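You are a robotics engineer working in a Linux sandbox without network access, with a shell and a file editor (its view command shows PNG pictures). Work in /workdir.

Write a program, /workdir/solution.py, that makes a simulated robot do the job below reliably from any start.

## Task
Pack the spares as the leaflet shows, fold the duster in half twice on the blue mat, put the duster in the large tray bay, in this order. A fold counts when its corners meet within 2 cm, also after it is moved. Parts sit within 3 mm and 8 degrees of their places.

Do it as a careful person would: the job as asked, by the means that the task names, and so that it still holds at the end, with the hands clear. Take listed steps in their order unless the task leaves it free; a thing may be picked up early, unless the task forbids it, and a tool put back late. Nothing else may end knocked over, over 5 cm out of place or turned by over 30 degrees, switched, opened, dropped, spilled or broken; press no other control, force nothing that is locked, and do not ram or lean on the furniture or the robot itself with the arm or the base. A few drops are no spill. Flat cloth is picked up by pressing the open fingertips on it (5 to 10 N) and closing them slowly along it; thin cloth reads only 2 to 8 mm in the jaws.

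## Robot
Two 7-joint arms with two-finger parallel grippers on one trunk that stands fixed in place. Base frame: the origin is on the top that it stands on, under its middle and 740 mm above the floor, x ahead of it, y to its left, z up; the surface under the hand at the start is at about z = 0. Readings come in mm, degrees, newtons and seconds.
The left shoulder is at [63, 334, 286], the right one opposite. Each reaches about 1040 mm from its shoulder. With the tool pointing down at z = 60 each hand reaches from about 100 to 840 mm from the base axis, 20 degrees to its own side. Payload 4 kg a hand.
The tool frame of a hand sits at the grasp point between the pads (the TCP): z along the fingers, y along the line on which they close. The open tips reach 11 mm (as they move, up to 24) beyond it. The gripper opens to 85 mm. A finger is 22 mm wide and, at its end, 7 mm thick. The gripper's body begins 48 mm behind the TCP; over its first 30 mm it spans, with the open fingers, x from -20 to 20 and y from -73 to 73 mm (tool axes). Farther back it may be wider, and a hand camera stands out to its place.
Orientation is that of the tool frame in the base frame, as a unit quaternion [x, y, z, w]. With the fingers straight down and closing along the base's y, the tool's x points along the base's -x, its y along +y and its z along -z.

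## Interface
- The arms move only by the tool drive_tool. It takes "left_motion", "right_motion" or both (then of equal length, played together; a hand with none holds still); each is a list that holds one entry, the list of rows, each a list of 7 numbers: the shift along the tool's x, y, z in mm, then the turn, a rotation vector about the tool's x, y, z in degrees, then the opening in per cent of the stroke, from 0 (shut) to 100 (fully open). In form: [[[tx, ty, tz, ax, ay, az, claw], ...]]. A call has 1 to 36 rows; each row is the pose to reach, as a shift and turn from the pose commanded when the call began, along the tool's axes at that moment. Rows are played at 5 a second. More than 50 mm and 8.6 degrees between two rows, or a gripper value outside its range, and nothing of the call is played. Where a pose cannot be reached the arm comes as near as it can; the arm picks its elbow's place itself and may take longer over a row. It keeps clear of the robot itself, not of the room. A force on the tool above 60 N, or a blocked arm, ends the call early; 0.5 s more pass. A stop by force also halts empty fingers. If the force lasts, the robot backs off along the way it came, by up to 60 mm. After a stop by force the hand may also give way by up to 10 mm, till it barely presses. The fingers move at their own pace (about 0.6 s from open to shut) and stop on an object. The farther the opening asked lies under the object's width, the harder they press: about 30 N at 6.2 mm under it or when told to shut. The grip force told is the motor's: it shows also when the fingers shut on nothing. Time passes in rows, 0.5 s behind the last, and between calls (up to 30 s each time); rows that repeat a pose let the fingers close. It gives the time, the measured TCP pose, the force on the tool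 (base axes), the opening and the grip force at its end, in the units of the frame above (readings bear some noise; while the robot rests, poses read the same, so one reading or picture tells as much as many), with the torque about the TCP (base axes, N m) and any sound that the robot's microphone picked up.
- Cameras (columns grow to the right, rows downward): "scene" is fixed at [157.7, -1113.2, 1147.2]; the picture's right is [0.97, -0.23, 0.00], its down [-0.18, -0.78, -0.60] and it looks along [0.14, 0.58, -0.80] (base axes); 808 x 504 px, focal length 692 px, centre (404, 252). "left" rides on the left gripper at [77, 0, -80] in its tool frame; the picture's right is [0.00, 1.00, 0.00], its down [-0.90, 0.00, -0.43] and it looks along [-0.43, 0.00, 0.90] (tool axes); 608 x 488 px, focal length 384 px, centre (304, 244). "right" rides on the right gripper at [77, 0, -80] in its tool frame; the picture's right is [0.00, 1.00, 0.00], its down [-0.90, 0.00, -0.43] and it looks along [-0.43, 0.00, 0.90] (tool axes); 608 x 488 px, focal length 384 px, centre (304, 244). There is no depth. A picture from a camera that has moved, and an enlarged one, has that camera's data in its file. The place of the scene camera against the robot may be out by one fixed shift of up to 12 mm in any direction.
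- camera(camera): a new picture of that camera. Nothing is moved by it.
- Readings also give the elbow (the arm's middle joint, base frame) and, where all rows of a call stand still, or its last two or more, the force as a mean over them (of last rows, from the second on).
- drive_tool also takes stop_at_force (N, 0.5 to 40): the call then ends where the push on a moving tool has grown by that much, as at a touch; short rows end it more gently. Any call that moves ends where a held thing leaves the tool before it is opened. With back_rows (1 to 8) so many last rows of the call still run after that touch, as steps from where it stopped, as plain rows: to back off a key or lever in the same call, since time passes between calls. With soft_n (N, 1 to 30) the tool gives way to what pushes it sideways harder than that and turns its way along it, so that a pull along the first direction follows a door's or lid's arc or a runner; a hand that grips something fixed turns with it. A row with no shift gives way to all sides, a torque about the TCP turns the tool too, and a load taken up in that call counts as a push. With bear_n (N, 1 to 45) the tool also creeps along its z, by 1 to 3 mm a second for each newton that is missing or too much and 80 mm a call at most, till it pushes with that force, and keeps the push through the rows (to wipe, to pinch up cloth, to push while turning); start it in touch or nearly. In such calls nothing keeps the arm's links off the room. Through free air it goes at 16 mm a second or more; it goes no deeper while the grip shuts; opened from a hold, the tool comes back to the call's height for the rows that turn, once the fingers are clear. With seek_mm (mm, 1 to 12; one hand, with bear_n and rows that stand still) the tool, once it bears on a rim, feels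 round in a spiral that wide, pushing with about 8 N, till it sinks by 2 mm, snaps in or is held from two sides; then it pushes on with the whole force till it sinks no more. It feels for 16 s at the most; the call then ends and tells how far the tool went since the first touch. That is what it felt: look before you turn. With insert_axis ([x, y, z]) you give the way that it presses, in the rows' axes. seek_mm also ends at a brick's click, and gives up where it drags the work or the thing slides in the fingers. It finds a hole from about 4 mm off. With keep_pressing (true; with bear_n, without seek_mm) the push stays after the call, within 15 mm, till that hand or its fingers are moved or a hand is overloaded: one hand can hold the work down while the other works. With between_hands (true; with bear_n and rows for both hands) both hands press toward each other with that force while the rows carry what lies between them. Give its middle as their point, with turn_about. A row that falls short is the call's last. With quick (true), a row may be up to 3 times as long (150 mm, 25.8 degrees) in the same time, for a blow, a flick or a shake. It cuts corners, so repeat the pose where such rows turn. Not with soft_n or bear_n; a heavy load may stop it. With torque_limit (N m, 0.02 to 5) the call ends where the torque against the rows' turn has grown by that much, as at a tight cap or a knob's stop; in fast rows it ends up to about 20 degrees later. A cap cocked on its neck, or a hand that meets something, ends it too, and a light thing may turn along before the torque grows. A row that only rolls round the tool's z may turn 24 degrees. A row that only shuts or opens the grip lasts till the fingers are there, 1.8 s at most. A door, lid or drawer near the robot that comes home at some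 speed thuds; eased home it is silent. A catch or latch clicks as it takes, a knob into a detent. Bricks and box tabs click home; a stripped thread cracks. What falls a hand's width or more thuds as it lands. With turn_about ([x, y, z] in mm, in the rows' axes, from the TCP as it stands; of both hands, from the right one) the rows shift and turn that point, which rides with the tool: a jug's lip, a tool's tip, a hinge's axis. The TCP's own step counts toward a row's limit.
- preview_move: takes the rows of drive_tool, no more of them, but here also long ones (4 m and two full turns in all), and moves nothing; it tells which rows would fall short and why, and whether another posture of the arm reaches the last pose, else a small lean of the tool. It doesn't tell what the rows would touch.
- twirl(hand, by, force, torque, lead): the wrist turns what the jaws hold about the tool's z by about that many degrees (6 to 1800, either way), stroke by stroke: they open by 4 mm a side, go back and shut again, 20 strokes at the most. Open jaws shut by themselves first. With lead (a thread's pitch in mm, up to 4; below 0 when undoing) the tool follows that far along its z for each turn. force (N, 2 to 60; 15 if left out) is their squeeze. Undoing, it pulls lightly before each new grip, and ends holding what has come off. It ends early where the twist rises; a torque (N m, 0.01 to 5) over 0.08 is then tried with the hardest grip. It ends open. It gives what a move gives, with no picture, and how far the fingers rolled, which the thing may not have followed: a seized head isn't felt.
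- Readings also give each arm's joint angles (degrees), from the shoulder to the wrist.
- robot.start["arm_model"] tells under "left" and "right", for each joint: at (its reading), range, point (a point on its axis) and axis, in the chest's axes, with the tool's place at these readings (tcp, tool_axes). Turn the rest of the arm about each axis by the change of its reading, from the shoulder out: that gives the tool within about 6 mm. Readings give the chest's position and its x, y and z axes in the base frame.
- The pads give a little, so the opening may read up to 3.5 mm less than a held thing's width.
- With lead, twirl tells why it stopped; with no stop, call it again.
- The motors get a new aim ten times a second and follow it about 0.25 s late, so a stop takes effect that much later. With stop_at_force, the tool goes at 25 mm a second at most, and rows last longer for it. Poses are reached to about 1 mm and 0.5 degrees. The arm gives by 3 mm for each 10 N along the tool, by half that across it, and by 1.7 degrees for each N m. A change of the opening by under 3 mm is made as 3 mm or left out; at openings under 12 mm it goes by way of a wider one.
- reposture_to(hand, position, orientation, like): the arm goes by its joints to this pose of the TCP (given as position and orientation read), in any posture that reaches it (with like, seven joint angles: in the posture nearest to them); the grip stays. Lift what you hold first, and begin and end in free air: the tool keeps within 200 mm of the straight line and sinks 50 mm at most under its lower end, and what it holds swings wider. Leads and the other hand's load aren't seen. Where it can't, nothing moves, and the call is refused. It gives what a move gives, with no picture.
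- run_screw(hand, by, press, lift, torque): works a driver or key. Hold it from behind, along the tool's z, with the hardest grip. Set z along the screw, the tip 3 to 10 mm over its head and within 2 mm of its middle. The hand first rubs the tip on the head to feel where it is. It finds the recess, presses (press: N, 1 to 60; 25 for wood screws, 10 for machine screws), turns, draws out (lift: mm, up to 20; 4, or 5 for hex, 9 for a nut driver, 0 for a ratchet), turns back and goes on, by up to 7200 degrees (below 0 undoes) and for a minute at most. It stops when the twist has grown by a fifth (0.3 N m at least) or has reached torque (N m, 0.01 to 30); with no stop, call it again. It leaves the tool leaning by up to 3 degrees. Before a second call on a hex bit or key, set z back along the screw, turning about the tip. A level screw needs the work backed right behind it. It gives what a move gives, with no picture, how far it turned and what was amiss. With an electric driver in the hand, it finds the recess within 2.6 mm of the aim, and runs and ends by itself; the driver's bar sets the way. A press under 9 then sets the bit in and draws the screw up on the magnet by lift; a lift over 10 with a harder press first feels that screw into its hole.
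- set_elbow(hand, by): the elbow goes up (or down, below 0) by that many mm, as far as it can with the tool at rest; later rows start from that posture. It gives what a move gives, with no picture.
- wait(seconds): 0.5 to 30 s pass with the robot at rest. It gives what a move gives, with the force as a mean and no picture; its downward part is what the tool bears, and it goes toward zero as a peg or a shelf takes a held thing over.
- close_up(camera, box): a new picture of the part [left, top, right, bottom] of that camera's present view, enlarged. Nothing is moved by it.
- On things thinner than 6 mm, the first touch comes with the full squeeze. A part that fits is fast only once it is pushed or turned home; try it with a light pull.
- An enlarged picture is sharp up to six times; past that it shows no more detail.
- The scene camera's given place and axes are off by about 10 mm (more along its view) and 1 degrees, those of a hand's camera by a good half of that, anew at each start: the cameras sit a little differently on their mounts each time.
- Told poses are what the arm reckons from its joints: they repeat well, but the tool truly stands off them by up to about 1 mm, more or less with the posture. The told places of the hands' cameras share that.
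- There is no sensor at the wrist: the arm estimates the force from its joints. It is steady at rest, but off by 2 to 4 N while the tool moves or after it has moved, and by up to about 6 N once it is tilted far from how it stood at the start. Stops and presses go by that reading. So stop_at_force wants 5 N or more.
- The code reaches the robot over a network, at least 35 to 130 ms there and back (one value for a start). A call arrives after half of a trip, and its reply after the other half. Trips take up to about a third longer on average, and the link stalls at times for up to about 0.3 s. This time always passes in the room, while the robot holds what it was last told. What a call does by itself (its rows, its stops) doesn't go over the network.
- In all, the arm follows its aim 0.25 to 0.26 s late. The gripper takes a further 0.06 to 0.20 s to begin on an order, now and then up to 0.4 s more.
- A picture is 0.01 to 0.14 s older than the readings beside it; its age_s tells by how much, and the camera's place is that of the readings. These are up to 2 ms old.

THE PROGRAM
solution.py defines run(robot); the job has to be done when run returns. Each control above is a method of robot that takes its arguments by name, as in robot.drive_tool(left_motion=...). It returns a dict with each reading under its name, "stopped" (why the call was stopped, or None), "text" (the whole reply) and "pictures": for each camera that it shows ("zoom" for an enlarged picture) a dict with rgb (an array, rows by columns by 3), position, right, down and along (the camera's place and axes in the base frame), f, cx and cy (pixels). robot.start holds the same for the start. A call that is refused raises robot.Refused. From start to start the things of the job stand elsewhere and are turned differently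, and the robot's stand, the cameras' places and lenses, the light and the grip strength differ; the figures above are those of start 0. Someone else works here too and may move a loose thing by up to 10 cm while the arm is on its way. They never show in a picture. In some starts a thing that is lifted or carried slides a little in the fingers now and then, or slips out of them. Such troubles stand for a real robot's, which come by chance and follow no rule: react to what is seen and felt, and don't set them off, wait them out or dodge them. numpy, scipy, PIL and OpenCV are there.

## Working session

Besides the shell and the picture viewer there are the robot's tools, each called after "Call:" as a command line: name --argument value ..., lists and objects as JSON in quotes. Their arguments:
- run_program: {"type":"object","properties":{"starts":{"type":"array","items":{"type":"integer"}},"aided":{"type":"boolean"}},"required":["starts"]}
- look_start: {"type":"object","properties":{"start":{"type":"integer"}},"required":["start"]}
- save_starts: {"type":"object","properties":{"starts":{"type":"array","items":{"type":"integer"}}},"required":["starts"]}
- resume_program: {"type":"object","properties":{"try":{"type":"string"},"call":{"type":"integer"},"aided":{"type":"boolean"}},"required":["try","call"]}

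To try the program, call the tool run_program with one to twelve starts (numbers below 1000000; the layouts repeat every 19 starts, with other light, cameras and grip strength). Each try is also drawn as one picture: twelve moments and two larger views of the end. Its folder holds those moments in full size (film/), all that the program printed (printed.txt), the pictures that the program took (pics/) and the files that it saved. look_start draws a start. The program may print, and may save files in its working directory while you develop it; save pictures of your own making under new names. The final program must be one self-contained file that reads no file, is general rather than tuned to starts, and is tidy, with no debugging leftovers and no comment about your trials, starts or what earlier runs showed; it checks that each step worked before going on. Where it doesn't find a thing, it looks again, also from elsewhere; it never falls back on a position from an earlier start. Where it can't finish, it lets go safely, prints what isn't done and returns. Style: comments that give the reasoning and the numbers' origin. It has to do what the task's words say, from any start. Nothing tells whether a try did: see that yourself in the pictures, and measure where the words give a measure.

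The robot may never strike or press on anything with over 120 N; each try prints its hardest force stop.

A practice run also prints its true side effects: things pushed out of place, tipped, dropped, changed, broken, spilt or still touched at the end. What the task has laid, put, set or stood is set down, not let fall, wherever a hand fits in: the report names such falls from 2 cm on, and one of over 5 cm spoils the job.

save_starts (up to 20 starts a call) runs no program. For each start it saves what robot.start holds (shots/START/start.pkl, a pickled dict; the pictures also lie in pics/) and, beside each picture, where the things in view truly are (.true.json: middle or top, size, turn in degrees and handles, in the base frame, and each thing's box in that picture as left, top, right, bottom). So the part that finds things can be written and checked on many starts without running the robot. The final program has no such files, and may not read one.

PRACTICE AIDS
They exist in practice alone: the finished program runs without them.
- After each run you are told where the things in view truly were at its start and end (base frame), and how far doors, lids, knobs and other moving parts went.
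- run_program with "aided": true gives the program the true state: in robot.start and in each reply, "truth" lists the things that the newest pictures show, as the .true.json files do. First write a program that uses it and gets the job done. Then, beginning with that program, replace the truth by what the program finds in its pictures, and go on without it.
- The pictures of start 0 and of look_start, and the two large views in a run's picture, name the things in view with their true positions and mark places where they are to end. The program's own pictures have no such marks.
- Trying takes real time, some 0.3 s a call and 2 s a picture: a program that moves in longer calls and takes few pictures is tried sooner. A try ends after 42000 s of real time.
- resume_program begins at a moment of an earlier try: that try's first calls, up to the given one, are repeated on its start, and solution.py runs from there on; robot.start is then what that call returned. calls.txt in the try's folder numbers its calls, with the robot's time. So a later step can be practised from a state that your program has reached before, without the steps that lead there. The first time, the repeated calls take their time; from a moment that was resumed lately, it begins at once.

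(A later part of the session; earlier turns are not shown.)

```bash
cd /workdir; cat dev/src/d_bench.py dev/src/f_outline.py
```

```text
# --------------------------------------------------------------------------- the bench

PARKED = {"left": Pose((220, 110, 330), 135), "right": Pose((420, -470, 330), 135)}
ELBOW_UP = {"left": [54, -5, 0, 107, 0, 78, -2], "right": [-21, 10, 0, 91, 0, 79, -21]}   # joints there, with the rolls at 0
HOVER = 165.0   # TCP height from which what lies under the tool shows clear of the fingers and their load


class Bench:
    """The robot with what it has learnt about its cameras and the table."""

    def __init__(self, robot):
        self.robot, self.arms = robot, Arms(robot)
        self.mount = {hand: np.zeros(6) for hand in HANDS}
        self.white = {hand: np.ones(3) for hand in HANDS}
        self.tray = self.mat = None

    def look(self, hand, pose=None):
        if pose is not None:
            self.arms.go(**{hand: pose})
        picture = self.robot.camera(camera=hand)["pictures"][hand]
        return View(picture, self.mount[hand], self.white[hand])

    def park(self, hand):
        """Up and back toward the arm's own side, in one line: a stretched arm can't go straight up.
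        Work near its foot can wind the upper arm round, which would cost it reach; that is undone here."""
        arms, pose = self.arms, PARKED[hand]
        if np.linalg.norm(arms.aim[hand].place - pose.place) > 5:
            arms.go(**{hand: pose})
        if abs(np.subtract(arms.now[hand + "_joint angles"], ELBOW_UP[hand])).max() > 35:
            arms.reposture(hand, pose, ELBOW_UP[hand])

    def find_tray(self):
        """Look over the right arm's part of the table until the tray shows."""
        for x, y in ((400, -430), (480, -300), (420, -600), (300, -560), (560, -460)):
            tray = self.look("right", Pose((x, y, 330), 135)).tray()
            if tray is not None:
                self.tray = tray
                return
        raise Trouble("the tray was not found")

    def rings(self, view, reach, spares=RINGED):
        """Sightings of those empty holders that lie clear of the picture's edge and the fingers."""
        found = []
        for spare in spares:
            x, y = view.project(self.tray(*spare.seat, RING_TOP / 2))
            if 35 < x < 573 and 35 < y < (255 if abs(x - 304) < 150 else 300):
                centre, quality = view.holder(spare, self.tray, reach)
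                if quality > 0.4:
                    found.append((view, spare, view.project(centre)))
        return found

    def learn_tray(self):
        """Find the tray. Its grey floor tells the right camera's colour cast, its rings the true mount."""
        self.find_tray()
        # Near and far, turned and shifted: only so do a mount's shift and its twist come apart.
        views = [self.look("right", Pose(self.tray(u, v, z), self.tray.yaw + yaw)) for u, v, z, yaw in
                 ((-30, 30, 300, 180), (-20, 90, 170, 180), (-30, 70, 160, 265), (40, 110, 290, 265), (-30, 110, 170, 90))]
        floor = np.concatenate([view.plan(view.rgb, Frame(self.tray(u, -10), 0), TRAY_FLOOR, 16, 2).reshape(-1, 3)
                                for view in views for u in (-55, 55)])
        grey = np.median(floor[floor.min(axis=1) > 75], axis=0)   # not the fingers, nor outside the picture
        self.white["right"] = grey / grey[1]
        for view in views:
            view.set_white(self.white["right"])
        for reach in (20, 5):
            seen = [s for view in views for s in self.rings(view, reach)]
            if len(seen) < 10:
                return False
            self.mount["right"], self.tray, miss = fit_mount(
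                views, lambda tray: [view.project(tray(*spare.seat, (TRAY_FLOOR + RING_TOP) / 2)) - px for view, spare, px in seen],
                self.tray, self.mount["right"])
        log("calibrated right", self.mount["right"], len(seen), miss, self.tray.centre, self.tray.yaw)
        return miss < 0.6

    def learn_mat(self):
        """Find the mat, with its u toward the tray. Its blue and its edges calibrate the left camera."""
        for x, y in ((130, -110), (300, -100), (200, 50), (250, -220)):
            view = self.look("left", Pose.looking((x, y, 0), 480, 135))
            if (mat := view.mat()) is not None:
                break
        else:
            return False
        toward = bearing(self.tray.centre - mat.centre)
        self.mat = mat = Frame(mat.centre, toward + wrap(mat.yaw - toward, 90))
        blue = np.median(view.rgb[view.colour("mat") > 0.9], axis=0)
        self.white["left"] = blue / blue[1] / np.exp((-0.31, 0, 0.26))   # the mat's own colour under white light
        views = [self.look("left", Pose.looking(mat(u, v), distance, mat.yaw + yaw, slant)) for u, v, distance, yaw, slant in
                 ((-40, 40, 480, 180, 0), (-110, 150, 240, 180, 25), (-70, 90, 330, 100, 20), (90, 110, 250, 180, 5), (20, 90, 400, 260, 10))]
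        for reach in (25, 6):
            seen = [(view, k, view.mat_edge(Frame(self.mat.centre, self.mat.yaw + k), reach)) for view in views for k in (0, 90, 180, 270)]
            if sum(len(px) for _, _, px in seen) < 60:
                return False
            self.mount["left"], self.mat, miss = fit_mount(
                views, lambda mat: [(Frame(mat.centre, mat.yaw + k).local(view.hit(px, MAT_TOP))[:, 0] - MAT_HALF)
                                    * view.f / view.place[2] for view, k, px in seen], self.mat, self.mount["left"])
        log("calibrated left", self.mount["left"], sum(len(px) for _, _, px in seen), miss, self.mat.centre, self.mat.yaw, show=True)
        return miss < 0.6

    def get_bearings(self):
        self.arms.jaws(left=0, right=0)   # shut fingers hide least of the picture
        self.park("left")
        if not any(self.learn_tray() for _ in range(3)):
            raise Trouble("the right camera could not be calibrated on the tray's rings")
        self.park("right")
        if not any(self.learn_mat() for _ in range(3)):
            raise Trouble("the blue mat was not found")
        self.park("left")


# --------------------------------------------------------------------------- the duster's shape

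class Corner:
    """A tip of the silhouette: where it is, the ways its two edges run, the angle between them, and
    how like a square corner of one flat layer it is (0 to 1). A place on a hem may stand in for the
    corner that lies `short` mm farther on."""

    def __init__(self, place, edges, angle, clean, short=0.0):
        self.place, self.edges, self.angle, self.clean, self.short = place, edges, angle, clean, short


class Outline:
    """The duster's silhouette on the level z: `points` in the base frame, anticlockwise, a millimetre apart."""
    HALF = 400

    def __init__(self, view, z):
        self.view, self.frame = view, Frame(view.place, 0)
        cover = np.uint8(self.plan(view.colour("orange"), z) > 0.5)
        blobs = cv2.findContours(cv2.morphologyEx(cover, cv2.MORPH_OPEN, np.ones((3, 3), np.uint8)),
                                 cv2.RETR_EXTERNAL, cv2.CHAIN_APPROX_NONE)[0]
        blob = max(blobs, key=cv2.contourArea, default=None)
        self.area = 0.0 if blob is None else cv2.contourArea(blob)
        if self.area < 3500:   # the oil dropper has its colour too, but even a tight wad is larger
            self.area = 0.0
            return
        self.mask = cv2.drawContours(np.zeros_like(cover), [blob], 0, 1, -1) > 0
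        ring = blob[:, 0, ::-1] - float(self.HALF)
        ring = ring if cv2.contourArea(np.float32(ring), oriented=True) > 0 else ring[::-1]
        ring = ndimage.gaussian_filter1d(ring, 1.2, axis=0, mode="wrap")
        run = np.r_[0, np.cumsum(np.linalg.norm(np.diff(ring, axis=0), axis=1))]
        self.points = self.frame(*(np.interp(np.arange(run[-1]), run, x) for x in ring.T), z)
        self.middle = self.frame(*(np.argwhere(self.mask).mean(axis=0) - self.HALF), z)
        x, y = view.project(self.points).T
        # Shut fingers reach up to row 310 in the middle of the picture, their knuckles to row 420.
        self.whole = bool(np.all((abs(x - 304) < 298) & (y > 5) & (y < np.clip(250 + abs(x - 304), 304, 410))))
        # Where the cloth slopes, its nap shines pale; the edge of a layer casts a shadow.
        depth, light = (cv2.GaussianBlur(self.plan(image, z), (0, 0), 1.5) for image in (view.rg - view.bg, view.light))
        self.flat = self.mask & (depth > np.percentile(depth[self.mask], 85) - 0.22) & (np.hypot(*np.gradient(light)) < 0.02)

    def plan(self, image, z):
        return self.view.plan(image, self.frame, z, self.HALF, 1.0)

    def likeness(self, place, inward, angle, radius):
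        """How well the cloth round `place` agrees with a flat wedge of that angle: overlap over union."""
        u, v = np.mgrid[-radius:radius + 1, -radius:radius + 1]
        near = np.hypot(u, v) < radius
        wedge = near & (abs(wrap(bearing((u, v)) - inward)) < angle / 2)
        a, b = np.round(self.frame.local(place)).astype(int) + self.HALF
        mask, flat = (np.pad(m, radius)[a:a + len(u), b:b + len(u)] for m in (self.mask, self.flat))
        return (flat & wedge).sum() / (mask & near | wedge).sum()

    def corners(self):
        ahead, back = (np.roll(self.points, k, axis=0) - self.points for k in (-26, 26))
        angles = (bearing(back.T) - bearing(ahead.T)) % 360
        found = []
        for i in np.flatnonzero((angles == ndimage.minimum_filter1d(angles, 41, mode="wrap")) & (angles < 135)):
            ring = np.roll(self.points, -i, axis=0)
            found.append(Corner(ring[0], [unit(ring[40 * k] - ring[6 * k]) for k in (1, -1)], angles[i],
                                self.likeness(ring[0], bearing(ahead[i]) + angles[i] / 2, 90, 50)))
        return found

    def pairs(self):
        """Places that two hands might take: any two tips, or a clean corner and a place far along its hem.
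        The corner at that hem's end is often doubled over, and only falls open if it is left free."""
        corners = self.corners()
        pairs = [(a, b) for a in corners for b in corners if a is not b]
        for corner in (c for c in corners if c.clean > 0.6):
            ring = np.roll(self.points, -np.linalg.norm(self.points - corner.place, axis=1).argmin(), axis=0)
            for k in (1, -1):
                end, held = ring[240 * k % len(ring)], ring[220 * k % len(ring)]
                if np.linalg.norm(end - corner.place) > 232 and self.straight(corner.place, end):
                    back = unit(ring[190 * k] - end)
                    stand_in = Corner(end, [back], 180, self.likeness(held, bearing(back) - 90 * k, 180, 32), DUSTER - 240)
                    pairs += [(corner, stand_in), (stand_in, corner)]
        return pairs

    def farthest(self, way):
        return self.points[np.argmax(self.points @ way)]

    def straight(self, a, b):
        """Whether the silhouette runs straight from a to b."""
        along = a + np.linspace(0.1, 0.9, 17)[:, None] * (b - a)
        return np.linalg.norm(along[:, None] - self.points, axis=2).min(axis=1).max() < 12

    def edge(self, near, inward):
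        """The place by `near` where a finger that comes along `inward` meets the silhouette."""
        way = Frame(near, bearing(inward))
        x, y = way.local(self.points).T
        met = x[(abs(y) < 11) & (abs(x) < 45)]
        return way(np.median(met) if len(met) else 0.0, 0, near[2])

    def quad(self, yaw):
        """Corners of the four straight lines that fit it best, anticlockwise from the one nearest to yaw + 45."""
        centre, _, turn = cv2.minAreaRect(np.float32(self.points[:, :2]))
        lines = []
        for k in range(4):
            side = Frame(centre, yaw + wrap(turn - yaw, 90) + 90 * k)
            x, y = side.local(self.points).T
            on = self.points[(x > 0.5 * x.max()) & (abs(y) < 0.75 * abs(y).max()), :2]
            dx, dy, x0, y0 = cv2.fitLine(np.float32(on), cv2.DIST_L1, 0, 0.01, 0.001).ravel()
            lines.append((dy, -dx, dx * y0 - dy * x0))
        meets = np.cross(lines, np.roll(lines, -1, axis=0))
        return np.c_[meets[:, :2] / meets[:, 2:], np.full(4, self.points[0, 2])]

    def misfit(self, quad):
        """How far each corner of the quad is from the silhouette, and the silhouette at worst from its sides."""
        sides = np.float32(quad[:, :2])
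        return (np.linalg.norm(quad[:, None] - self.points, axis=2).min(axis=1),
                max(abs(cv2.pointPolygonTest(sides, (float(x), float(y)), True)) for x, y, _ in self.points[::3]))


def layers_at(view, frame):
    """Of a stack that fills the quarter u, v < 0 of `frame`: the corner of its top layer, and the corner
    that shows farthest from it, each as (u, v). The edge of a layer shows on the next one as a thin dark line."""
    half, step = 70, 0.5
    blobs, _ = ndimage.label(view.plan(view.colour("orange"), frame, frame.centre[2] + 7, half, step) > 0.5)
    cover = np.uint8(blobs == np.bincount(blobs.ravel(), blobs.ravel() > 0).argmax())   # not the amber spares beside it
    inner = np.float32(cv2.erode(cover, np.ones((7, 7), np.uint8)))
    light = view.plan(view.light + view.rg / 2, frame, frame.centre[2] + 7, half, step) * inner
    wide, fine = (cv2.GaussianBlur(light, (0, 0), s) / (cv2.GaussianBlur(inner, (0, 0), s) + 1e-6) for s in (5, 1))
    # Averaged along either hem, the line has no gaps where the layers touch, and the grain is down to 0.005.
    lines = np.max([ndimage.gaussian_filter((wide - fine) * inner, blur) for blur in ((9, 0), (0, 9))], axis=0)
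    marks, _ = ndimage.label(lines > 0.019, np.ones((3, 3)))
    spans = np.array([0] + [np.hypot(a.stop - a.start, b.stop - b.start) * step for a, b in ndimage.find_objects(marks)])
    free = (cover > 0) & (spans[marks] < 18)
    # Rays from well inside end where the top layer does.
    ways, reach = np.array([heading(a)[:2] for a in np.arange(0, 91)]), np.arange(0, 100, step)
    cells = (-48 + ways[:, None] * reach[:, None] + half) / step
    ends = ndimage.median_filter(reach[ndimage.map_coordinates(free, cells.T, order=0).argmin(axis=0)], 5)
    rim = -48 + ways * ends[:, None]
    cloth = np.argwhere(cover) * step - half
    top, tips = rim[rim.sum(axis=1).argmax()], cloth[(cloth @ [[1, 1, 0.4], [0.4, 1, 1]]).argmax(axis=0)]
    return top, tips[np.linalg.norm(tips - top, axis=1).argmax()]


def lengths(quad):
    """Of a quad's sides: far, left, near, right."""
    return np.linalg.norm(quad - np.roll(quad, -1, axis=0), axis=1)


def outward(quad, k):
    """The way that halves a quad's corner."""
    return unit(unit(quad[k] - quad[k ^ 1]) + unit(quad[k] - quad[3 - k]))
```

```bash
cd /workdir; sed -n 1,310p dev/src/g_fold.py
```

```text
# --------------------------------------------------------------------------- the duster

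CLOTH_TOP = MAT_TOP + 2.0
# Mat coordinates that leave room for both hands between the trunk, the right arm's foot, the leaflet and the tray.
RIGHT_HEM, NEAR_HEM, FAR_HEM, OPEN_HEM = 160.0, -65.0, 205.0, 180.0
LAYER = 0.85    # thickness of the cloth under a pressing finger
PINCH = 45.0    # opening from which flat cloth is gathered
INSET = 18.0    # from a corner to the middle of the fingers that hold it
OTHER = {"left": "right", "right": "left"}
ABREAST, WIDEST = 195.0, 285.0   # least and greatest distance of the hands side by side


class Folder:
    """Spreads the duster, folds it and lays it in the bay."""

    def __init__(self, bench):
        self.bench, self.arms, self.mat = bench, bench.arms, bench.mat
        self.yaw = self.mat.yaw + 180   # jaws across the line between the hands, cameras toward the tray
        self.sure = []                  # places known to be the cloth's own corners
        self.used = []                  # places where it was last held
        self.drawn = None               # the way that it was last drawn over the mat

    # ---- looking

    def view_of(self, hand, place, height):
        """The outline from right above `place`. The camera is tipped so that it shows above the fingers."""
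        pose = Pose.looking(at_height(place, 0) - self.mat.u * height * np.tan(np.radians(13)),
                            height / np.cos(np.radians(13)), self.yaw, 13)
        return Outline(self.bench.look(hand, pose), CLOTH_TOP)

    def survey(self, place=None):
        """The whole outline, wherever the duster has got to."""
        mat = self.mat
        place = mat(0, 70) if place is None else place
        self.bench.park("right")
        for hand, place in (("left", place), ("left", mat(-120, 120)), ("right", mat(300, 0)), ("left", mat(20, 250))):
            if hand == "right":
                self.bench.park("left")
            outline = self.view_of(hand, place, 540)
            if outline.area and not outline.whole and np.hypot(*(outline.middle - place)[:2]) > 40:
                outline = self.view_of(hand, outline.middle, 560)
            if outline.area:
                return outline
            self.bench.park(hand)
        raise Trouble("the duster was not found")

    # ---- taking hold

    def reach(self, hand, tips, yaw, gap=0.0, way=None):
        """The pose with the fingertips at `tips`, leaning toward `way` as much as the arm needs. By
        default that is along the fingers' width, so that both of them touch."""
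        if way is None:
            way = heading(yaw) * np.sign(heading(yaw) @ (SHOULDER[hand] - tips))
        pose = Pose.of_tips(tips, yaw, 0 * UP, gap)
        for _ in range(3):
            pose = Pose.of_tips(tips, yaw, Pose(pose.place, yaw).eased(hand, way).lean, gap)
        return pose

    def strain(self, hand, grip):
        """How awkward a grip is, from 0 on; infinite if the hand would be too near the tray's walls or the leaflet."""
        (u, v), in_tray = self.mat.local(grip.place), self.bench.tray.local(grip.place)
        lean = np.linalg.norm(grip.lean)
        clear = u < 188 and v < (220 if u > -20 else 300) or hand == "right" and np.all(abs(in_tray - BAY_CENTRE) < (72, 58))
        if not clear or lean > 36 or np.hypot(*grip.place[:2]) < 80:
            return np.inf
        return lean / 100 + max(abs(grip.yaw - 110) - 60, 0) / 200

    def corner_grip(self, hand, outline, corner, toward, inset=INSET):
        """Jaws across the hem that runs from this corner toward the other hand, the outer finger off the cloth."""
        hem = unit(sum(corner.edges)) if corner.angle < 60 else max(corner.edges, key=lambda edge: edge @ toward)
        hem = hem if hem @ toward > 0.7 else toward
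        frame = Frame(corner.place, bearing(hem))
        along, across = frame.local(outline.points).T
        under = across[(abs(along - inset) < 8) & (abs(across) < 45)]
        side = np.sign(frame.v @ (outline.middle - corner.place))
        # 6 mm inside the hem; a tip that is narrower than the jaws is taken by its middle.
        if len(under) == 0:
            offset = 0.0
        elif np.ptp(under) > 6 and (abs(along - inset)[abs(across) < 45] < 2).sum() > 5 and np.ptp(under) < 34:
            offset = (under.max() + under.min()) / 2
        else:
            offset = side * (np.percentile(side * under, 15) + 6)
        yaw = bearing(hem if hand == "left" else -hem) + 180
        return self.reach(hand, frame(inset, offset, CLOTH_TOP), 135 + wrap(yaw - 135), PINCH)

    def holding(self, *hands):
        return all(self.arms.width(hand) > 1.0 for hand in hands)   # empty jaws read 0

    def pinch(self, grips):
        """Press the open fingertips on the cloth and shut them slowly."""
        arms = self.arms
        if not arms.go(**{hand: grip.shifted(85 * UP) for hand, grip in grips.items()}):
            return False
        arms.go(15.0, **{hand: grip.shifted(18 * UP) for hand, grip in grips.items()})
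        for hand in grips:
            for _ in range(2):
                if arms.force(hand)[2] < 3.5:
                    arms.touch(hand, arms.aim[hand].place[2] - grips[hand].place[2] + 9)
        for _ in range(3):   # cloth that slides from under a finger ends the call, as if it had been dropped
            wide = max(arms.width(hand) for hand in grips)
            if wide < 13 or arms.play({hand: [arms.aim[hand].but(gap=gap) for gap in closing(wide)] for hand in grips}, bear_n=7):
                break
        log("  pinched", *[(h[0], round(arms.measured(h).place[2]), arms.width(h)) for h in grips])
        return self.holding(*grips)

    def let_go(self, *hands, gap=36.0):
        self.arms.jaws(3, **{hand: gap for hand in hands})
        self.arms.lift(130, *hands, step=15.0)

    def ready(self):
        """Poses from which the hands can get to any grips side by side."""
        return {"left": Pose(self.mat(-80, 100, 220), self.yaw), "right": Pose(self.mat(160, 100, 220), self.yaw)}

    def abreast(self, us, path):
        """Poses that take the fingertips of the hands, each at its u, along a path of (v, z)."""
        return {hand: [self.reach(hand, self.mat(u, v, z), self.yaw, way=-self.mat.v) for v, z in path] for hand, u in us.items()}

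    def track(self, us, path, step=20.0):
        return self.arms.go(step, -self.mat.v, **self.abreast(us, path))

    def raising(self, grips, us, z):
        """Poses from two grips up to the height z over the mat's middle. The hands swing round each
        other, since on straight lines they could come too close."""
        starts = {hand: grip.shifted(60 * UP).but(gap=0.0) for hand, grip in grips.items()}
        ends = self.abreast(us, [(100, z)])
        rows = {hand: [starts[hand]] for hand in HANDS}
        for t in (0.25, 0.5, 0.75, 1.0):
            left, right = (starts[hand].toward(ends[hand][0], t) for hand in HANDS)
            line = right.place - left.place
            apart = unit(line) * max(us["right"] - us["left"] - np.linalg.norm(line), 0) / 2
            rows["left"].append(left.shifted(-apart).eased("left"))
            rows["right"].append(right.shifted(apart).eased("right"))
        return rows

    @staticmethod
    def stations(grips, beyond):
        """The hands' u that keep their distance, with `beyond` mm of cloth outside the right one."""
        span = min(np.hypot(*(grips["right"].place - grips["left"].place)[:2]), WIDEST)
        return {"left": RIGHT_HEM - beyond - span, "right": RIGHT_HEM - beyond}

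    # ---- spreading

    def rate(self, corner):
        def among(places):
            return any(np.hypot(*(corner.place - p)[:2]) < 35 for p in places)
        return corner.clean + 0.2 * (corner.angle < 100) + 0.4 * among(self.sure) - 0.3 * among(self.used)

    def best_pair(self, outline):
        """The two places most likely to be the ends of one hem, and the grips for them; None if there are none."""
        plans, longest = [], DUSTER + 30 if outline.area > 0.6 * DUSTER ** 2 else np.inf   # opposite corners would halve it
        for left, right in outline.pairs():
            span = np.linalg.norm(right.place - left.place)
            toward = unit(right.place - left.place)
            # The arms can cross only a little. Two doubled corners would just keep the folds between them.
            if ABREAST + 2 * INSET < span < longest and toward[1] < 0.5 and max(left.clean, right.clean) > 0.55:
                # A grip creases the corner beside it. Once the duster is open, they are taken as far off as there is room for.
                inset = min((span - ABREAST) / 2, 2 * INSET if outline.area > 0.85 * DUSTER ** 2 else INSET)
                grips = {"left": self.corner_grip("left", outline, left, toward, inset),
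                         "right": self.corner_grip("right", outline, right, -toward, inset)}
                merit = self.rate(left) + self.rate(right) - sum(self.strain(*g) for g in grips.items())
                merit += (span < DUSTER + 15) * (0.3 + 0.5 * outline.straight(left.place, right.place))
                if outline.area > 0.85 * DUSTER ** 2:   # from the far side it is laid out best, with the fingers plumb
                    merit += 0.4 * (min(self.mat.local(c.place)[1] for c in (left, right)) > 130)
                plans.append((merit, (left, right), grips, inset + right.short))
        for merit, pair, grips, overhang in sorted((p for p in plans if p[0] > -np.inf), key=lambda plan: -plan[0])[:8]:
            up = self.raising(grips, self.stations(grips, overhang), 290)
            if self.arms.can({hand: [self.ready()[hand], grip.shifted(85 * UP), grip] + up[hand] for hand, grip in grips.items()}):
                log(" pair", merit, *[c.clean for c in pair], *[c.short for c in pair], *[self.mat.local(g.place) for g in grips.values()],
                    *[round(g.yaw) for g in grips.values()], np.linalg.norm(grips["right"].lean))
                return pair, grips, overhang
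            log(" cannot", merit, *[self.mat.local(g.place) for g in grips.values()])
        return None

    def lay_out(self, beyond, onward, stretch):
        """Hang the duster from both hands and lay it out toward the far (1) or near (-1) side of the mat."""
        mat, arms = self.mat, self.arms
        us = self.stations(arms.aim, beyond)
        arms.go(25.0, **self.raising(arms.aim, us, 290))
        if not self.holding(*HANDS):
            return self.go_on_singly()
        room = us["left"] - (us["right"] - WIDEST)
        if stretch and room > 15:
            # A stop at 5 N comes some 15 mm after the cloth is taut, as the arms give.
            arms.go(5.0, left=arms.aim["left"].shifted(-room * mat.u), stop_at_force=5)
            us["left"] = min(us["left"], mat.local(arms.aim["left"].place)[0] + 15)
            log("  taut", us["right"] - us["left"], arms.now["stopped"] and "stop", arms.force("left") @ mat.u)
        first, last = (NEAR_HEM - 22, FAR_HEM - 22) if onward > 0 else (FAR_HEM + 5, NEAR_HEM + 8)
        # Some 245 mm hang below the fingers. The hands go a little farther than that, so that it ends up taut.
        for path, step in (([(first, 290), (first, 262)], 25.0), ([(last - 70 * onward, 70), (last, 12)], 15.0)):
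            if not self.holding(*HANDS) or not self.track(us, path, step):
                return self.go_on_singly()
        log("  held", arms.width("left"), arms.width("right"))
        self.let_go(*HANDS)
        self.used = [mat(us["left"] - INSET, last + 15 * onward), mat(RIGHT_HEM, last + 15 * onward)]
        self.drawn = onward * mat.v

    def go_on_singly(self):
        """One of two hands has lost the duster: the other still has to lay it down."""
        hand = max(HANDS, key=self.arms.width)
        log("  singly", hand, self.arms.width(hand))
        self.let_go(OTHER[hand])
        self.bench.park(OTHER[hand])
        if self.holding(hand):
            self.trail(hand)
        self.let_go(hand)

    def hang_out(self, outline, pair, grips, overhang):
        left, right = (corner.place for corner in pair)
        # It leaves the jaws cleanly only if it trails on the side where it lay when they took it. That matters
        # when these are surely its corners; if not, it is laid outward, where its next ones are best reached.
        beyond = np.cross(right - left, outline.middle - left)[2] > 0
        onward = -1 if beyond and min(self.rate(c) for c in pair) > P["natural"] else 1
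        self.arms.go(**self.ready())
        self.sure, self.used = [], [left, right]
        if self.pinch(grips):
            self.lay_out(overhang, onward, stretch=not outline.straight(left, right))
        else:
            self.let_go(*HANDS)

    def drag_out(self, outline):
        """Begin afresh: hang the duster from one hand, by its top layer."""
        plans = []
        for corner in outline.corners():
            inward = unit(sum(corner.edges))
            for hand in HANDS:
                for depth in (40, 70):
                    grip = self.reach(hand, corner.place + depth * inward, 135 + wrap(bearing(inward) - 45, 180), PINCH)
                    plans.append((self.rate(corner) - self.strain(hand, grip) - (hand == "right") - depth / 30, hand, grip, corner))
        for merit, hand, grip, corner in sorted(plans, key=lambda plan: -plan[0]):
            self.bench.park(OTHER[hand])
            if merit > -np.inf and self.arms.can({hand: [grip.shifted(85 * UP), grip]}):
                log(" drag", hand, self.mat.local(grip.place), grip.yaw)
                self.sure, self.used = [], [corner.place]
                if not (self.pinch({hand: grip}) and self.trail(hand)):
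                    self.let_go(hand)
                return
        raise Trouble("the duster lies where it can't be picked up")

    def trail(self, hand):
        """Draw the hanging duster out along the mat. What trails farthest is a corner. Hung from that
        as well, it shows the next corners. True if it has been let go."""
        mat, arms = self.mat, self.arms
        start, end = (mat(130, 60, 365), mat(-140, 180, 40)) if hand == "left" else (mat(-90, 130, 400), mat(150, 110, 40))
        arms.lift(250 if hand == "left" else 400, hand, step=25.0)
        for place, step in ((start, 25.0), (end, 20.0)):
            if self.holding(hand):
                arms.go(step, **{hand: Pose(place, self.yaw)})
        self.used, self.drawn = [], unit(at_height(end - start, 0))
        if hand == "right" or not self.holding(hand):
            return False
        outline = self.view_tail()
        tail = min(outline.corners() if outline.area else [], key=lambda c: c.place @ self.drawn, default=None)
        if tail is None:
            return False
        grip = self.corner_grip("right", outline, tail, unit(at_height(end - tail.place, 0)))
        log(" tail", mat.local(grip.place), grip.yaw, np.linalg.norm(grip.lean))
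        if np.hypot(*(grip.place - end)[:2]) < ABREAST - 20 or self.strain("right", grip) == np.inf or not arms.can(
                {"right": [grip.shifted(85 * UP), grip]}):
            return False
        if not self.pinch({"right": grip}):
            self.let_go("right")
            return False
        self.lay_out(INSET, 1, stretch=True)
        self.sure = self.used[1:]
        return True

    def view_tail(self):
        return Outline(self.bench.look("right", Pose.looking(self.mat(20, 100), 420, self.yaw, 20)), CLOTH_TOP)

    def lies_flat(self, outline, limit):
        """Its corners and how short of each the cloth is, if it lies open and nothing is amiss by `limit`."""
        quad = outline.quad(self.mat.yaw)
        short, bulge = outline.misfit(quad)
        log(" flat?", outline.area / DUSTER ** 2, lengths(quad), short, bulge, once=1)
        if outline.whole and outline.area > 0.88 * DUSTER ** 2 and max(*short, bulge - 12, *abs(lengths(quad) - DUSTER - 1) - 3) < limit:
            return quad, short
        return None, short

    def straighten(self, outline):
        """Of a duster that lies open but for its corners: get those out, be they folded over or tucked under."""
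        for mend, least in ((self.sweep_out, 15), (self.roll_out, 8), (self.untuck, 9), (self.roll_out, 9)):
            quad, short = self.lies_flat(outline, 45)
            if quad is None:
                break
            faults = [(quad[k], outward(quad, k), short[k]) for k in np.flatnonzero(short >= least)]
            if mend == self.untuck and self.drawn is not None:   # the hem that was held may be tucked under as a whole
                for k, j in ((k, j) for k in np.flatnonzero(short < least) for j in (k ^ 1, 3 - k)):
                    way, lack = unit(quad[k] - quad[j]), DUSTER + 1 - np.linalg.norm(quad[k] - quad[j])
                    if way @ self.drawn > 0.8 and 11 < lack < 30:
                        faults.append((quad[k] + 20 * unit(quad[j ^ 2] - quad[k]), way, max(lack, 14)))
            for fault in faults:
                mend(*fault, 1)
            outline = self.survey(quad.mean(axis=0)) if faults else outline
        return outline

    def part_tails(self, outline):
        """Doubled over, it trails two corners, one on the other, just where a finger has to press. Draw the
        upper one back; or, if that turns out to be the longer one, farther out. Gives the new outline."""
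        tail = outline.farthest(-self.drawn)
        inward = unit(at_height(outline.middle - tail, 0))
        self.draw(tail + 68 * inward, 45 * inward, 2)
        outline = self.survey()
        if ((shorter := outline.farthest(-self.drawn)) - tail) @ inward > 12:
            self.draw(shorter + 35 * inward, -75 * inward, 2)
            outline = self.survey()
        return outline

    def spread(self):
```

```bash
cd /workdir; sed -n 310,610p dev/src/g_fold.py
```

```text
    def spread(self):
        """Lay the duster out again and again, each time by its best corners, until it lies flat. Gives its corners."""
        best, stale, self.used, self.drawn = 1.0, 2, [], None   # heaped or folded, it is first hung from one hand
        for rounds in range(ROUNDS):
            outline = self.straighten(self.survey())
            if (quad := self.lies_flat(outline, 8 + rounds / 2)[0]) is not None:   # a curl that stays is put up with in the end
                return quad
            open_part = outline.area / DUSTER ** 2
            if self.drawn is not None:   # what trails farthest lies farthest from the hands, and of a square that is a corner
                outline = self.part_tails(outline) if 0.33 < open_part < 0.6 else outline
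                self.sure, self.drawn = self.sure + [outline.farthest(-self.drawn)], None
            best, stale = (open_part, 0) if open_part > min(best + 0.08, 0.8) else (best, stale + 1)
            if stale < 2 and (plan := self.best_pair(outline)) is not None:
                self.hang_out(outline, *plan)
            else:
                self.drag_out(outline)
                best, stale = 0.0, 0
        raise Trouble("the duster could not be spread flat")

    # ---- smoothing

    def pressing(self, hand, place, yaw, layers, height):
        """The pose of the shut fingers at this height over where they would press that many layers flat."""
        in_tray = np.all(abs(self.bench.tray.local(place)) < TRAY_HALF)
        floor = TRAY_FLOOR if in_tray else MAT_TOP * (abs(self.mat.local(place)).max() < MAT_HALF + 6)
        lean = np.linalg.norm(self.reach(hand, at_height(place, floor), yaw, way=-self.mat.v).lean)
        touch = floor + LAYER * layers + 7 * np.sin(np.radians(lean))   # leaning, they touch with an edge
        return self.reach(hand, at_height(place, touch + height), yaw, way=-self.mat.v)

    def work(self, way, poses, step, *yaws):
        """With whichever hand can, and its jaws along `way` if it can: go through poses(hand, yaw), the first
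        and last of which are in free air."""
        square = sorted((y for y in bearing(way) + (-90, 90, 270, 450) if -25 < y < 295), key=lambda y: abs(y - 130))
        for hand in HANDS:
            for yaw in (*square, *yaws):
                rows = poses(hand, yaw)
                if self.strain(hand, rows[len(rows) // 2]) == np.inf:
                    continue
                self.bench.park(OTHER[hand])
                above = rows[0].shifted(45 * UP)
                if self.arms.can({hand: [above, rows[2], rows[-2]]}):
                    self.arms.go(**{hand: [above, rows[0]]})
                    self.arms.go(step, -self.mat.v, **{hand: rows[1:]})
                    # On the near side the hand is under the other arm, and has to come out before it can rise.
                    above = rows[-1].shifted(45 * UP)
                    self.arms.go(**{hand: [above, above.shifted(max(70 - self.mat.local(above.place)[1], 0) * self.mat.v)]})
                    return
        log("  no stroke")

    def stroke(self, origin, way, layers, path, step):
        """Take the shut fingers of either hand along a path of (distance from `origin` along `way`, height).
        The arm gives 3 mm at 10 N, so that a height of -1 presses lightly and one of -3 firmly."""
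        path = (path[0][0], 25), *path, (path[-1][0], 25)
        self.work(way, lambda hand, yaw: [self.pressing(hand, origin + d * way, yaw, layers, z) for d, z in path], step, self.yaw)

    def roll_out(self, corner, way, short, layers):
        """Pat toward a corner in low hops. The hops lift a dog-ear over, and the pats take out its crease.
        A plain stroke would not do: the cloth clings to the fingers and pleats ahead of them."""
        reach = max(2 * short + 15, 37)
        stops, hop = np.linspace(-reach, -4, int(reach / 12) + 1, retstep=True)
        path = [(d + ahead, z) for d in stops for ahead, z in ((0, 6), (0, 2), (0, -3), (0, -3), (0, 2.5), (hop / 2, 6))]
        self.stroke(corner, way, layers, path[:-1], 8.0)
        log("  rolled", short, snap=1)

    def pat(self, start, end, count, layers):
        """Press straight down at so many places from `start` to `end`."""
        stops = np.linspace(0, np.linalg.norm(end - start), count)
        self.stroke(start, unit(end - start), layers, [(d, z) for d in stops for z in (25, 8, -3, -3, 25)][1:-1], 20.0)
        log("  patted", snap=1)

    def smooth(self, pin, way, layers, above):
        """Hold the cloth down at `pin` with one finger and spread the other along `way`, that far `above` it.
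        5 mm above, it rolls out a hem that lies curled back; lower, it irons a fold."""
        path = [(14, 25), (14, 4), *((gap, -2) for gap in np.linspace(14, STROKE, 13)), (STROKE, -2), (STROKE, 25)]
        self.work(way, lambda hand, yaw: [astride(at_height(pin, MAT_TOP + LAYER * layers + z), way, yaw, gap, above) for gap, z in path], 11.0)
        log("  smoothed", snap=1)

    def sweep_out(self, corner, way, short, layers):
        """Roll out a large curl, which would rather push the whole duster along than open."""
        self.smooth(corner - max(2 * short + 30, 92) * way, way, layers, 5.0)

    def untuck(self, corner, way, short, layers):
        """Press on a corner that is tucked under and draw it inward: its tip clings to what is below and comes
        out behind the fingers. Then step back onto the tip and draw it out to its place."""
        on, off = -0.9 * short - 7, -2.9 * short - 11
        self.stroke(corner, way, layers, [(on, 2), (on, -1), (on, -1), (off, -1), (off, -1), (off, 5), (off + short, 5),
                                          (off + short, -2), (off + short, -2), (-7, -1), (-7, -3), (-7, -3)], 4.0)
        log("  untucked", short, snap=1)

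    def draw(self, start, way, layers):
        """Move the top layer by one finger. The others stay, as the mat holds better than cloth on cloth."""
        by = np.linalg.norm(way)
        self.stroke(start, way / by, layers, [(0, 8), (0, 2), (0, -1), (0, -1), (by, -1), (by, -1)], 8.0)

    def corner(self, hand, quad, k):
        """A close look at the right (0) or left (1) open corner of a stack: where the top layer's corner
        is, and the one that shows farthest from it."""
        self.bench.park(OTHER[hand])
        frame = Frame(quad[k], bearing(outward(quad, k)) - 45)
        view = self.bench.look(hand, Pose.looking(frame(-50, -20) if k else frame(-38, -38), 230, self.yaw + 45 + 45 * k, 19))
        top, other = (frame(*p) for p in layers_at(view, frame))
        log("  corner", k, self.mat.local(quad[k]), self.mat.local(top), self.mat.local(other), snap=view)
        return top, other

    # ---- folding

    def fold_once(self, quad):
        """Lift it by its midline, so that both halves hang equally long, and lay them toward the near side."""
        ends = []
        for far, near in (quad[[0, 3]], quad[[1, 2]]):
            # What a side lacks is creased up at the hem that was last held.
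            way, lack = unit(far - near), max(DUSTER + 1 - np.linalg.norm(far - near), 0)
            ends.append((far + near) / 2 + way * lack / 2 * (0 if self.drawn is None else round(self.drawn @ way)))
        along = unit(ends[0] - ends[1])
        yaw = 135 + wrap(bearing(along) + 45)
        self.arms.go(**self.ready())
        if self.pinch({"left": self.reach("left", ends[1] + 35 * along, yaw, PINCH), "right": self.reach("right", ends[0] - 35 * along, yaw, PINCH)}):
            us = self.stations(self.arms.aim, P["beyond"])
            self.arms.go(15.0, **self.raising(self.arms.aim, us, 166))
            self.track(us, [(FAR_HEM, 166)])
            # The hems are swept along the mat before they bear weight, so that none of them is left curled ahead.
            self.track(us, [(FAR_HEM - 5, 128), (160, 114), (115, 85), (70, 40), (35, 12)], 12.0)
            log("  held", self.arms.width("left"), self.arms.width("right"))
        self.let_go(*HANDS, gap=34.0)

    def take_edge(self, hand, edge, inward, yaw, layers, draw=0.0, ease=0):
        """Take all layers at an edge, where a pinch would gather only the top one. One finger presses on them and
        draws the top layer inward by `draw`. Then the other comes down on the mat and shoves the edge up to the
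        first. Gives how far from the edge they are held, or None."""
        arms, high, depths = self.arms, LAYER * layers, P["depths"]

        def pose(inner, gap, level, z):   # the hand rolls so that the outer finger is on that level
            tips = at_height(edge, MAT_TOP + (high + level) / 2 + z) + (inner - max(gap, 8) / 2) * inward
            return Pose.of_tips(tips, yaw, np.degrees((high - level) / (max(gap, 14) + 7)) * inward, gap)
        # The outer finger starts 10 mm off the edge, and is 20 thick at the height of the tray's rim.
        if self.bench.tray.local(edge)[0] > -TRAY_HALF[0] - 34:
            return None
        self.bench.park(OTHER[hand])
        for depth in depths:   # enough for the layers to arch up between the fingers
            wide = depth + 10
            down = [pose(depth - draw, wide - draw, 5 * (draw > 0), z) for z in (60, 10, 3, -1, -1)]
            shut = [pose(depth, gap, 0, -1.8) for gap in (wide, *closing(wide))]
            if not arms.can({hand: [down[0], down[-1], shut[-1]]}):
                log("  no take")
                return None
            arms.go(**{hand: down[0]})
            arms.go(8.0, **{hand: down[1:]})
            if draw > 0:
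                arms.go(**{hand: [pose(depth - d, wide - d, 5, -1) for d in (*np.arange(draw, 3, -4), 0, 0)]})
            if ease:
                arms.play({hand: [p for p in shut if p.gap >= ease + 3] + [pose(depth, ease, 0, -1.8)] * 2}, bear_n=10)
                log("  arched", snap=1)
                arms.play({hand: [pose(depth - P["mix"] * (ease - max(gap, 8)), gap, 0, z) for gap, z in
                                  ((ease, 1), (ease, 3), (ease - 4, 4), ((ease + 9) / 2, 5), (13, 5), (0, 5), (0, 5), (0, 5))]})
            else:
                arms.play({hand: shut}, bear_n=10)
            arms.go(3.0, **{hand: [arms.aim[hand].but(gap=0.0).shifted(4 * UP)] * 5})
            log("  taken", depth, draw, arms.width(hand), snap=1)
            # The top layer alone, doubled, reads 2 mm. A kink that stands across the jaws keeps them from the inner layers.
            if 2.2 < arms.width(hand) < (P["jam"] if depth != depths[-1] else 99):
                return depth
            arms.go(**{hand: [pose(depth, gap, 0, 0) for gap in (14, 25, 40, 55, wide)]})
            arms.lift(110, hand)
            draw = 0.0
        return None

    def fold_twice(self, outline, quad, shift):
        """Turn the right end over onto the left one like a page. The top layer's corners lie `shift` to the
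        right of the bottom one's. False if it wasn't got hold of."""
        arms, share = self.arms, 0.63   # held nearer the open side, which would otherwise trail behind
        start, end = quad[:2] + (1 - share) * DUSTER / 2 * np.cross(unit(quad[0] - quad[1]), UP)
        along = unit(end - start)
        start, yaw = outline.edge(start, along), self.yaw - 90 + wrap(bearing(along) - self.yaw)
        if (depth := self.take_edge("left", start, along, yaw, 2, max(P["draw"] + share * shift, 0))) is None:
            return False
        held, hinge = arms.aim["left"].but(gap=0.0), at_height((start + end) / 2, 0)
        radius = (end - start) @ along / 2 - depth + P["radius"]
        # The fingers lean over with the page as far as the trunk lets them, so that the hem flops outward when they open.
        for lean in (35, 20, 5):
            arc = [Pose.of_tips(hinge - radius * np.cos(np.pi * t) * along + (8 + 10 * t + 0.8 * radius * np.sin(np.pi * t)) * UP,
                                yaw, -lean * t * along, 0.0) for t in np.linspace(0, 1, 9)[2:]]
            out = arc[-1].but(lean=-lean / 2 * along, gap=24.0)
            away = [out.shifted(45 * along + 2 * UP), out.shifted(50 * along + 60 * UP)]
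            if arms.can({"left": [arc[-1].but(gap=24.0), *away]}):
                break
        arms.go(8.0, left=[held.shifted(3 * along + 15 * UP), held.shifted(18 * along + 40 * UP)])
        arms.go(12.0, left=arc)
        arms.jaws(2, left=24.0)
        arms.go(6.0, left=away)
        log("  turned", lean, snap=1)
        for t in (0.62, 0.88):
            self.smooth(t * quad[1] + (1 - t) * quad[2] - (92 if depth < 70 else 118) * along, along, 4, 5.0)
        return True

    def measure(self, hand, place, height, length):
        """Outline and corners of the folded duster, the open right and left ones first; no corners unless it
        is half its width by this length."""
        self.bench.park(OTHER[hand])
        outline = self.view_of(hand, place, height)
        if not outline.area:
            return outline, None
        quad = outline.quad(self.mat.yaw)
        log(" measure", lengths(quad), *outline.misfit(quad), outline.whole, snap=1)
        return outline, quad if np.all(abs(lengths(quad) - (length, DUSTER / 2 + 3) * 2) < P["slack"]) else None

    def apart(self, hand, place):
        """How far the corners of the twice folded duster are from meeting."""
        outline, quad = self.measure(hand, place, 330, DUSTER / 2 + 3)
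        if quad is None:
            return np.inf
        top, other = self.corner(hand, quad, 1)
        self.sure = [top]
        # A lower layer that falls short is hidden, but it leaves its other half longer than half the duster.
        # Across the first fold the stack is 5 mm wider anyway, as that fold's two halves never lie quite flush.
        tip = outline.points[np.argsort(np.linalg.norm(outline.points - quad[1], axis=1))[:80]]
        excess = max(((tip - quad[k]) @ unit(quad[1] - quad[k])).max() - DUSTER / 2 - more for k, more in ((0, -1), (2, 4)))
        log(" APART", hand, np.linalg.norm(top - other), np.linalg.norm((top - quad[1])[:2]), 2 * excess, snap=1)
        return max(2 * excess, *(np.linalg.norm((top - p)[:2]) for p in (other, quad[1])))

    def fold(self, limit):
        """Spread it and fold it twice. Gives how far its corners are from meeting."""
        self.fold_once(self.spread())
        self.sure = []
        for _ in range(3):
            outline, quad = self.measure("left", self.mat(30, 95), 500, DUSTER + 6)
            if quad is None:
                break
            tops, others = map(np.array, zip(*(self.corner("left", quad, k) for k in (0, 1))))
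            along, misses = unit(quad[0] - quad[1]), np.linalg.norm((tops - quad[:2])[:, :2], axis=1)
            log(" HALF", *misses, *np.linalg.norm(tops - others, axis=1), (tops - others).sum(axis=0) @ along)
            if np.linalg.norm(tops - others, axis=1).max() > min(limit, P["half"]):
                break
            if self.fold_twice(outline, quad, (tops - others).sum(axis=0) @ along):   # the bottom layer shows at one end only
                if (short := (self.corner("left", quad, 1)[0] - quad[1]) @ along) > 32:   # its hem still lies curled back
                    self.sweep_out(0.9 * quad[1] + 0.1 * quad[2], -along, short / 2, 4)
                return self.apart("left", (quad[1] + quad[2]) / 2 + DUSTER / 4 * along)
        return np.inf

    # ---- putting away

    def stow(self):
        """Take it by the second fold, which leaves its corners untouched, and lay it in the bay.
        False if it wasn't got hold of."""
        arms, tray, share = self.arms, self.bench.tray, P["share"]
        for _ in range(2):
            outline, quad = self.measure("left", self.mat(-45, 110), 330, DUSTER / 2 + 3)
            if quad is None:
                return False
            ahead = unit(quad[0] + quad[3] - quad[1] - quad[2])
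            edge = outline.edge(share * quad[0] + (1 - share) * quad[3], -ahead)
            if depth := self.take_edge("right", edge, -ahead, 135 + wrap(bearing(ahead) - 45), 4, 0, P['ease']):
                break
        else:
            return False

        def pose(place, z, way, lean=20, gap=0.0):   # the fingers point back to the cloth that trails from them
            return Pose.of_tips(at_height(place, z), 135 + wrap(bearing(way) - 45), -lean * way, gap)
        start = edge - (depth - 4) * ahead
        gate = tray(-175, -35)
        way = unit(at_height(gate - start - 25 * ahead, 0))
        arms.go(10.0, right=[pose(start + 3 * ahead, 18, ahead, 15), pose(start + 25 * ahead, 40, unit(ahead + way))])
        arms.go(15.0, right=[pose(start + 25 * ahead + 50 * way, 45, way), pose(gate - 30 * way, 50, way), pose(gate, 60, unit(way + tray.u))])
        log("  gate", arms.width("right"), snap=1)
        path = ((-110, 62, 20), (-50, 56, 20), (0, 32, 20), (45, 12, 15))
        arms.go(12.0, right=[pose(tray(u, -64), z, tray.u, lean) for u, z, lean in path])
        log("  landed", arms.width("right"), snap=1)
        arms.jaws(3, right=40.0)
        arms.lift(120, "right")
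        log("  opened", snap=1)
        self.pat(tray(25, -64), tray(60, -64), 3, 6)
        return True

    def in_bay(self):
        """Whether all of it lies within the bay's walls."""
        tray = self.bench.tray
        outline = self.view_of("right", tray(*BAY_CENTRE), 330)
        return outline.area > 0 and np.all(abs(tray.local(outline.points) - BAY_CENTRE) < BAY_HALF)


def astride(pin, way, yaw, gap, above):
    """The pose with the outside of one fingertip at `pin`, and the other finger along `way`, that far `above` it."""
    lean = np.arcsin(above / (gap + 7))
    return Pose.of_tips(pin + (gap / 2 + 7) * (np.cos(lean) * way + np.sin(lean) * UP), yaw, np.degrees(lean) * way, gap)


def closing(wide):
    """Openings for a slow pinch. Under 12 mm each step would go by way of a wider one, so the last stretch is one step."""
    return [wide, wide, wide, *np.arange(wide - 4, 12.5, -4), 0, 0, 0]


ROUNDS = 14
LIMITS = ((30, 19), (45, 19))
P = dict(beyond=28, mix=0.5, half=21, jam=7.5, natural=0.6, radius=7, draw=19, share=0.5, slack=18, depths=(61, 74, 67), ease=27)
```

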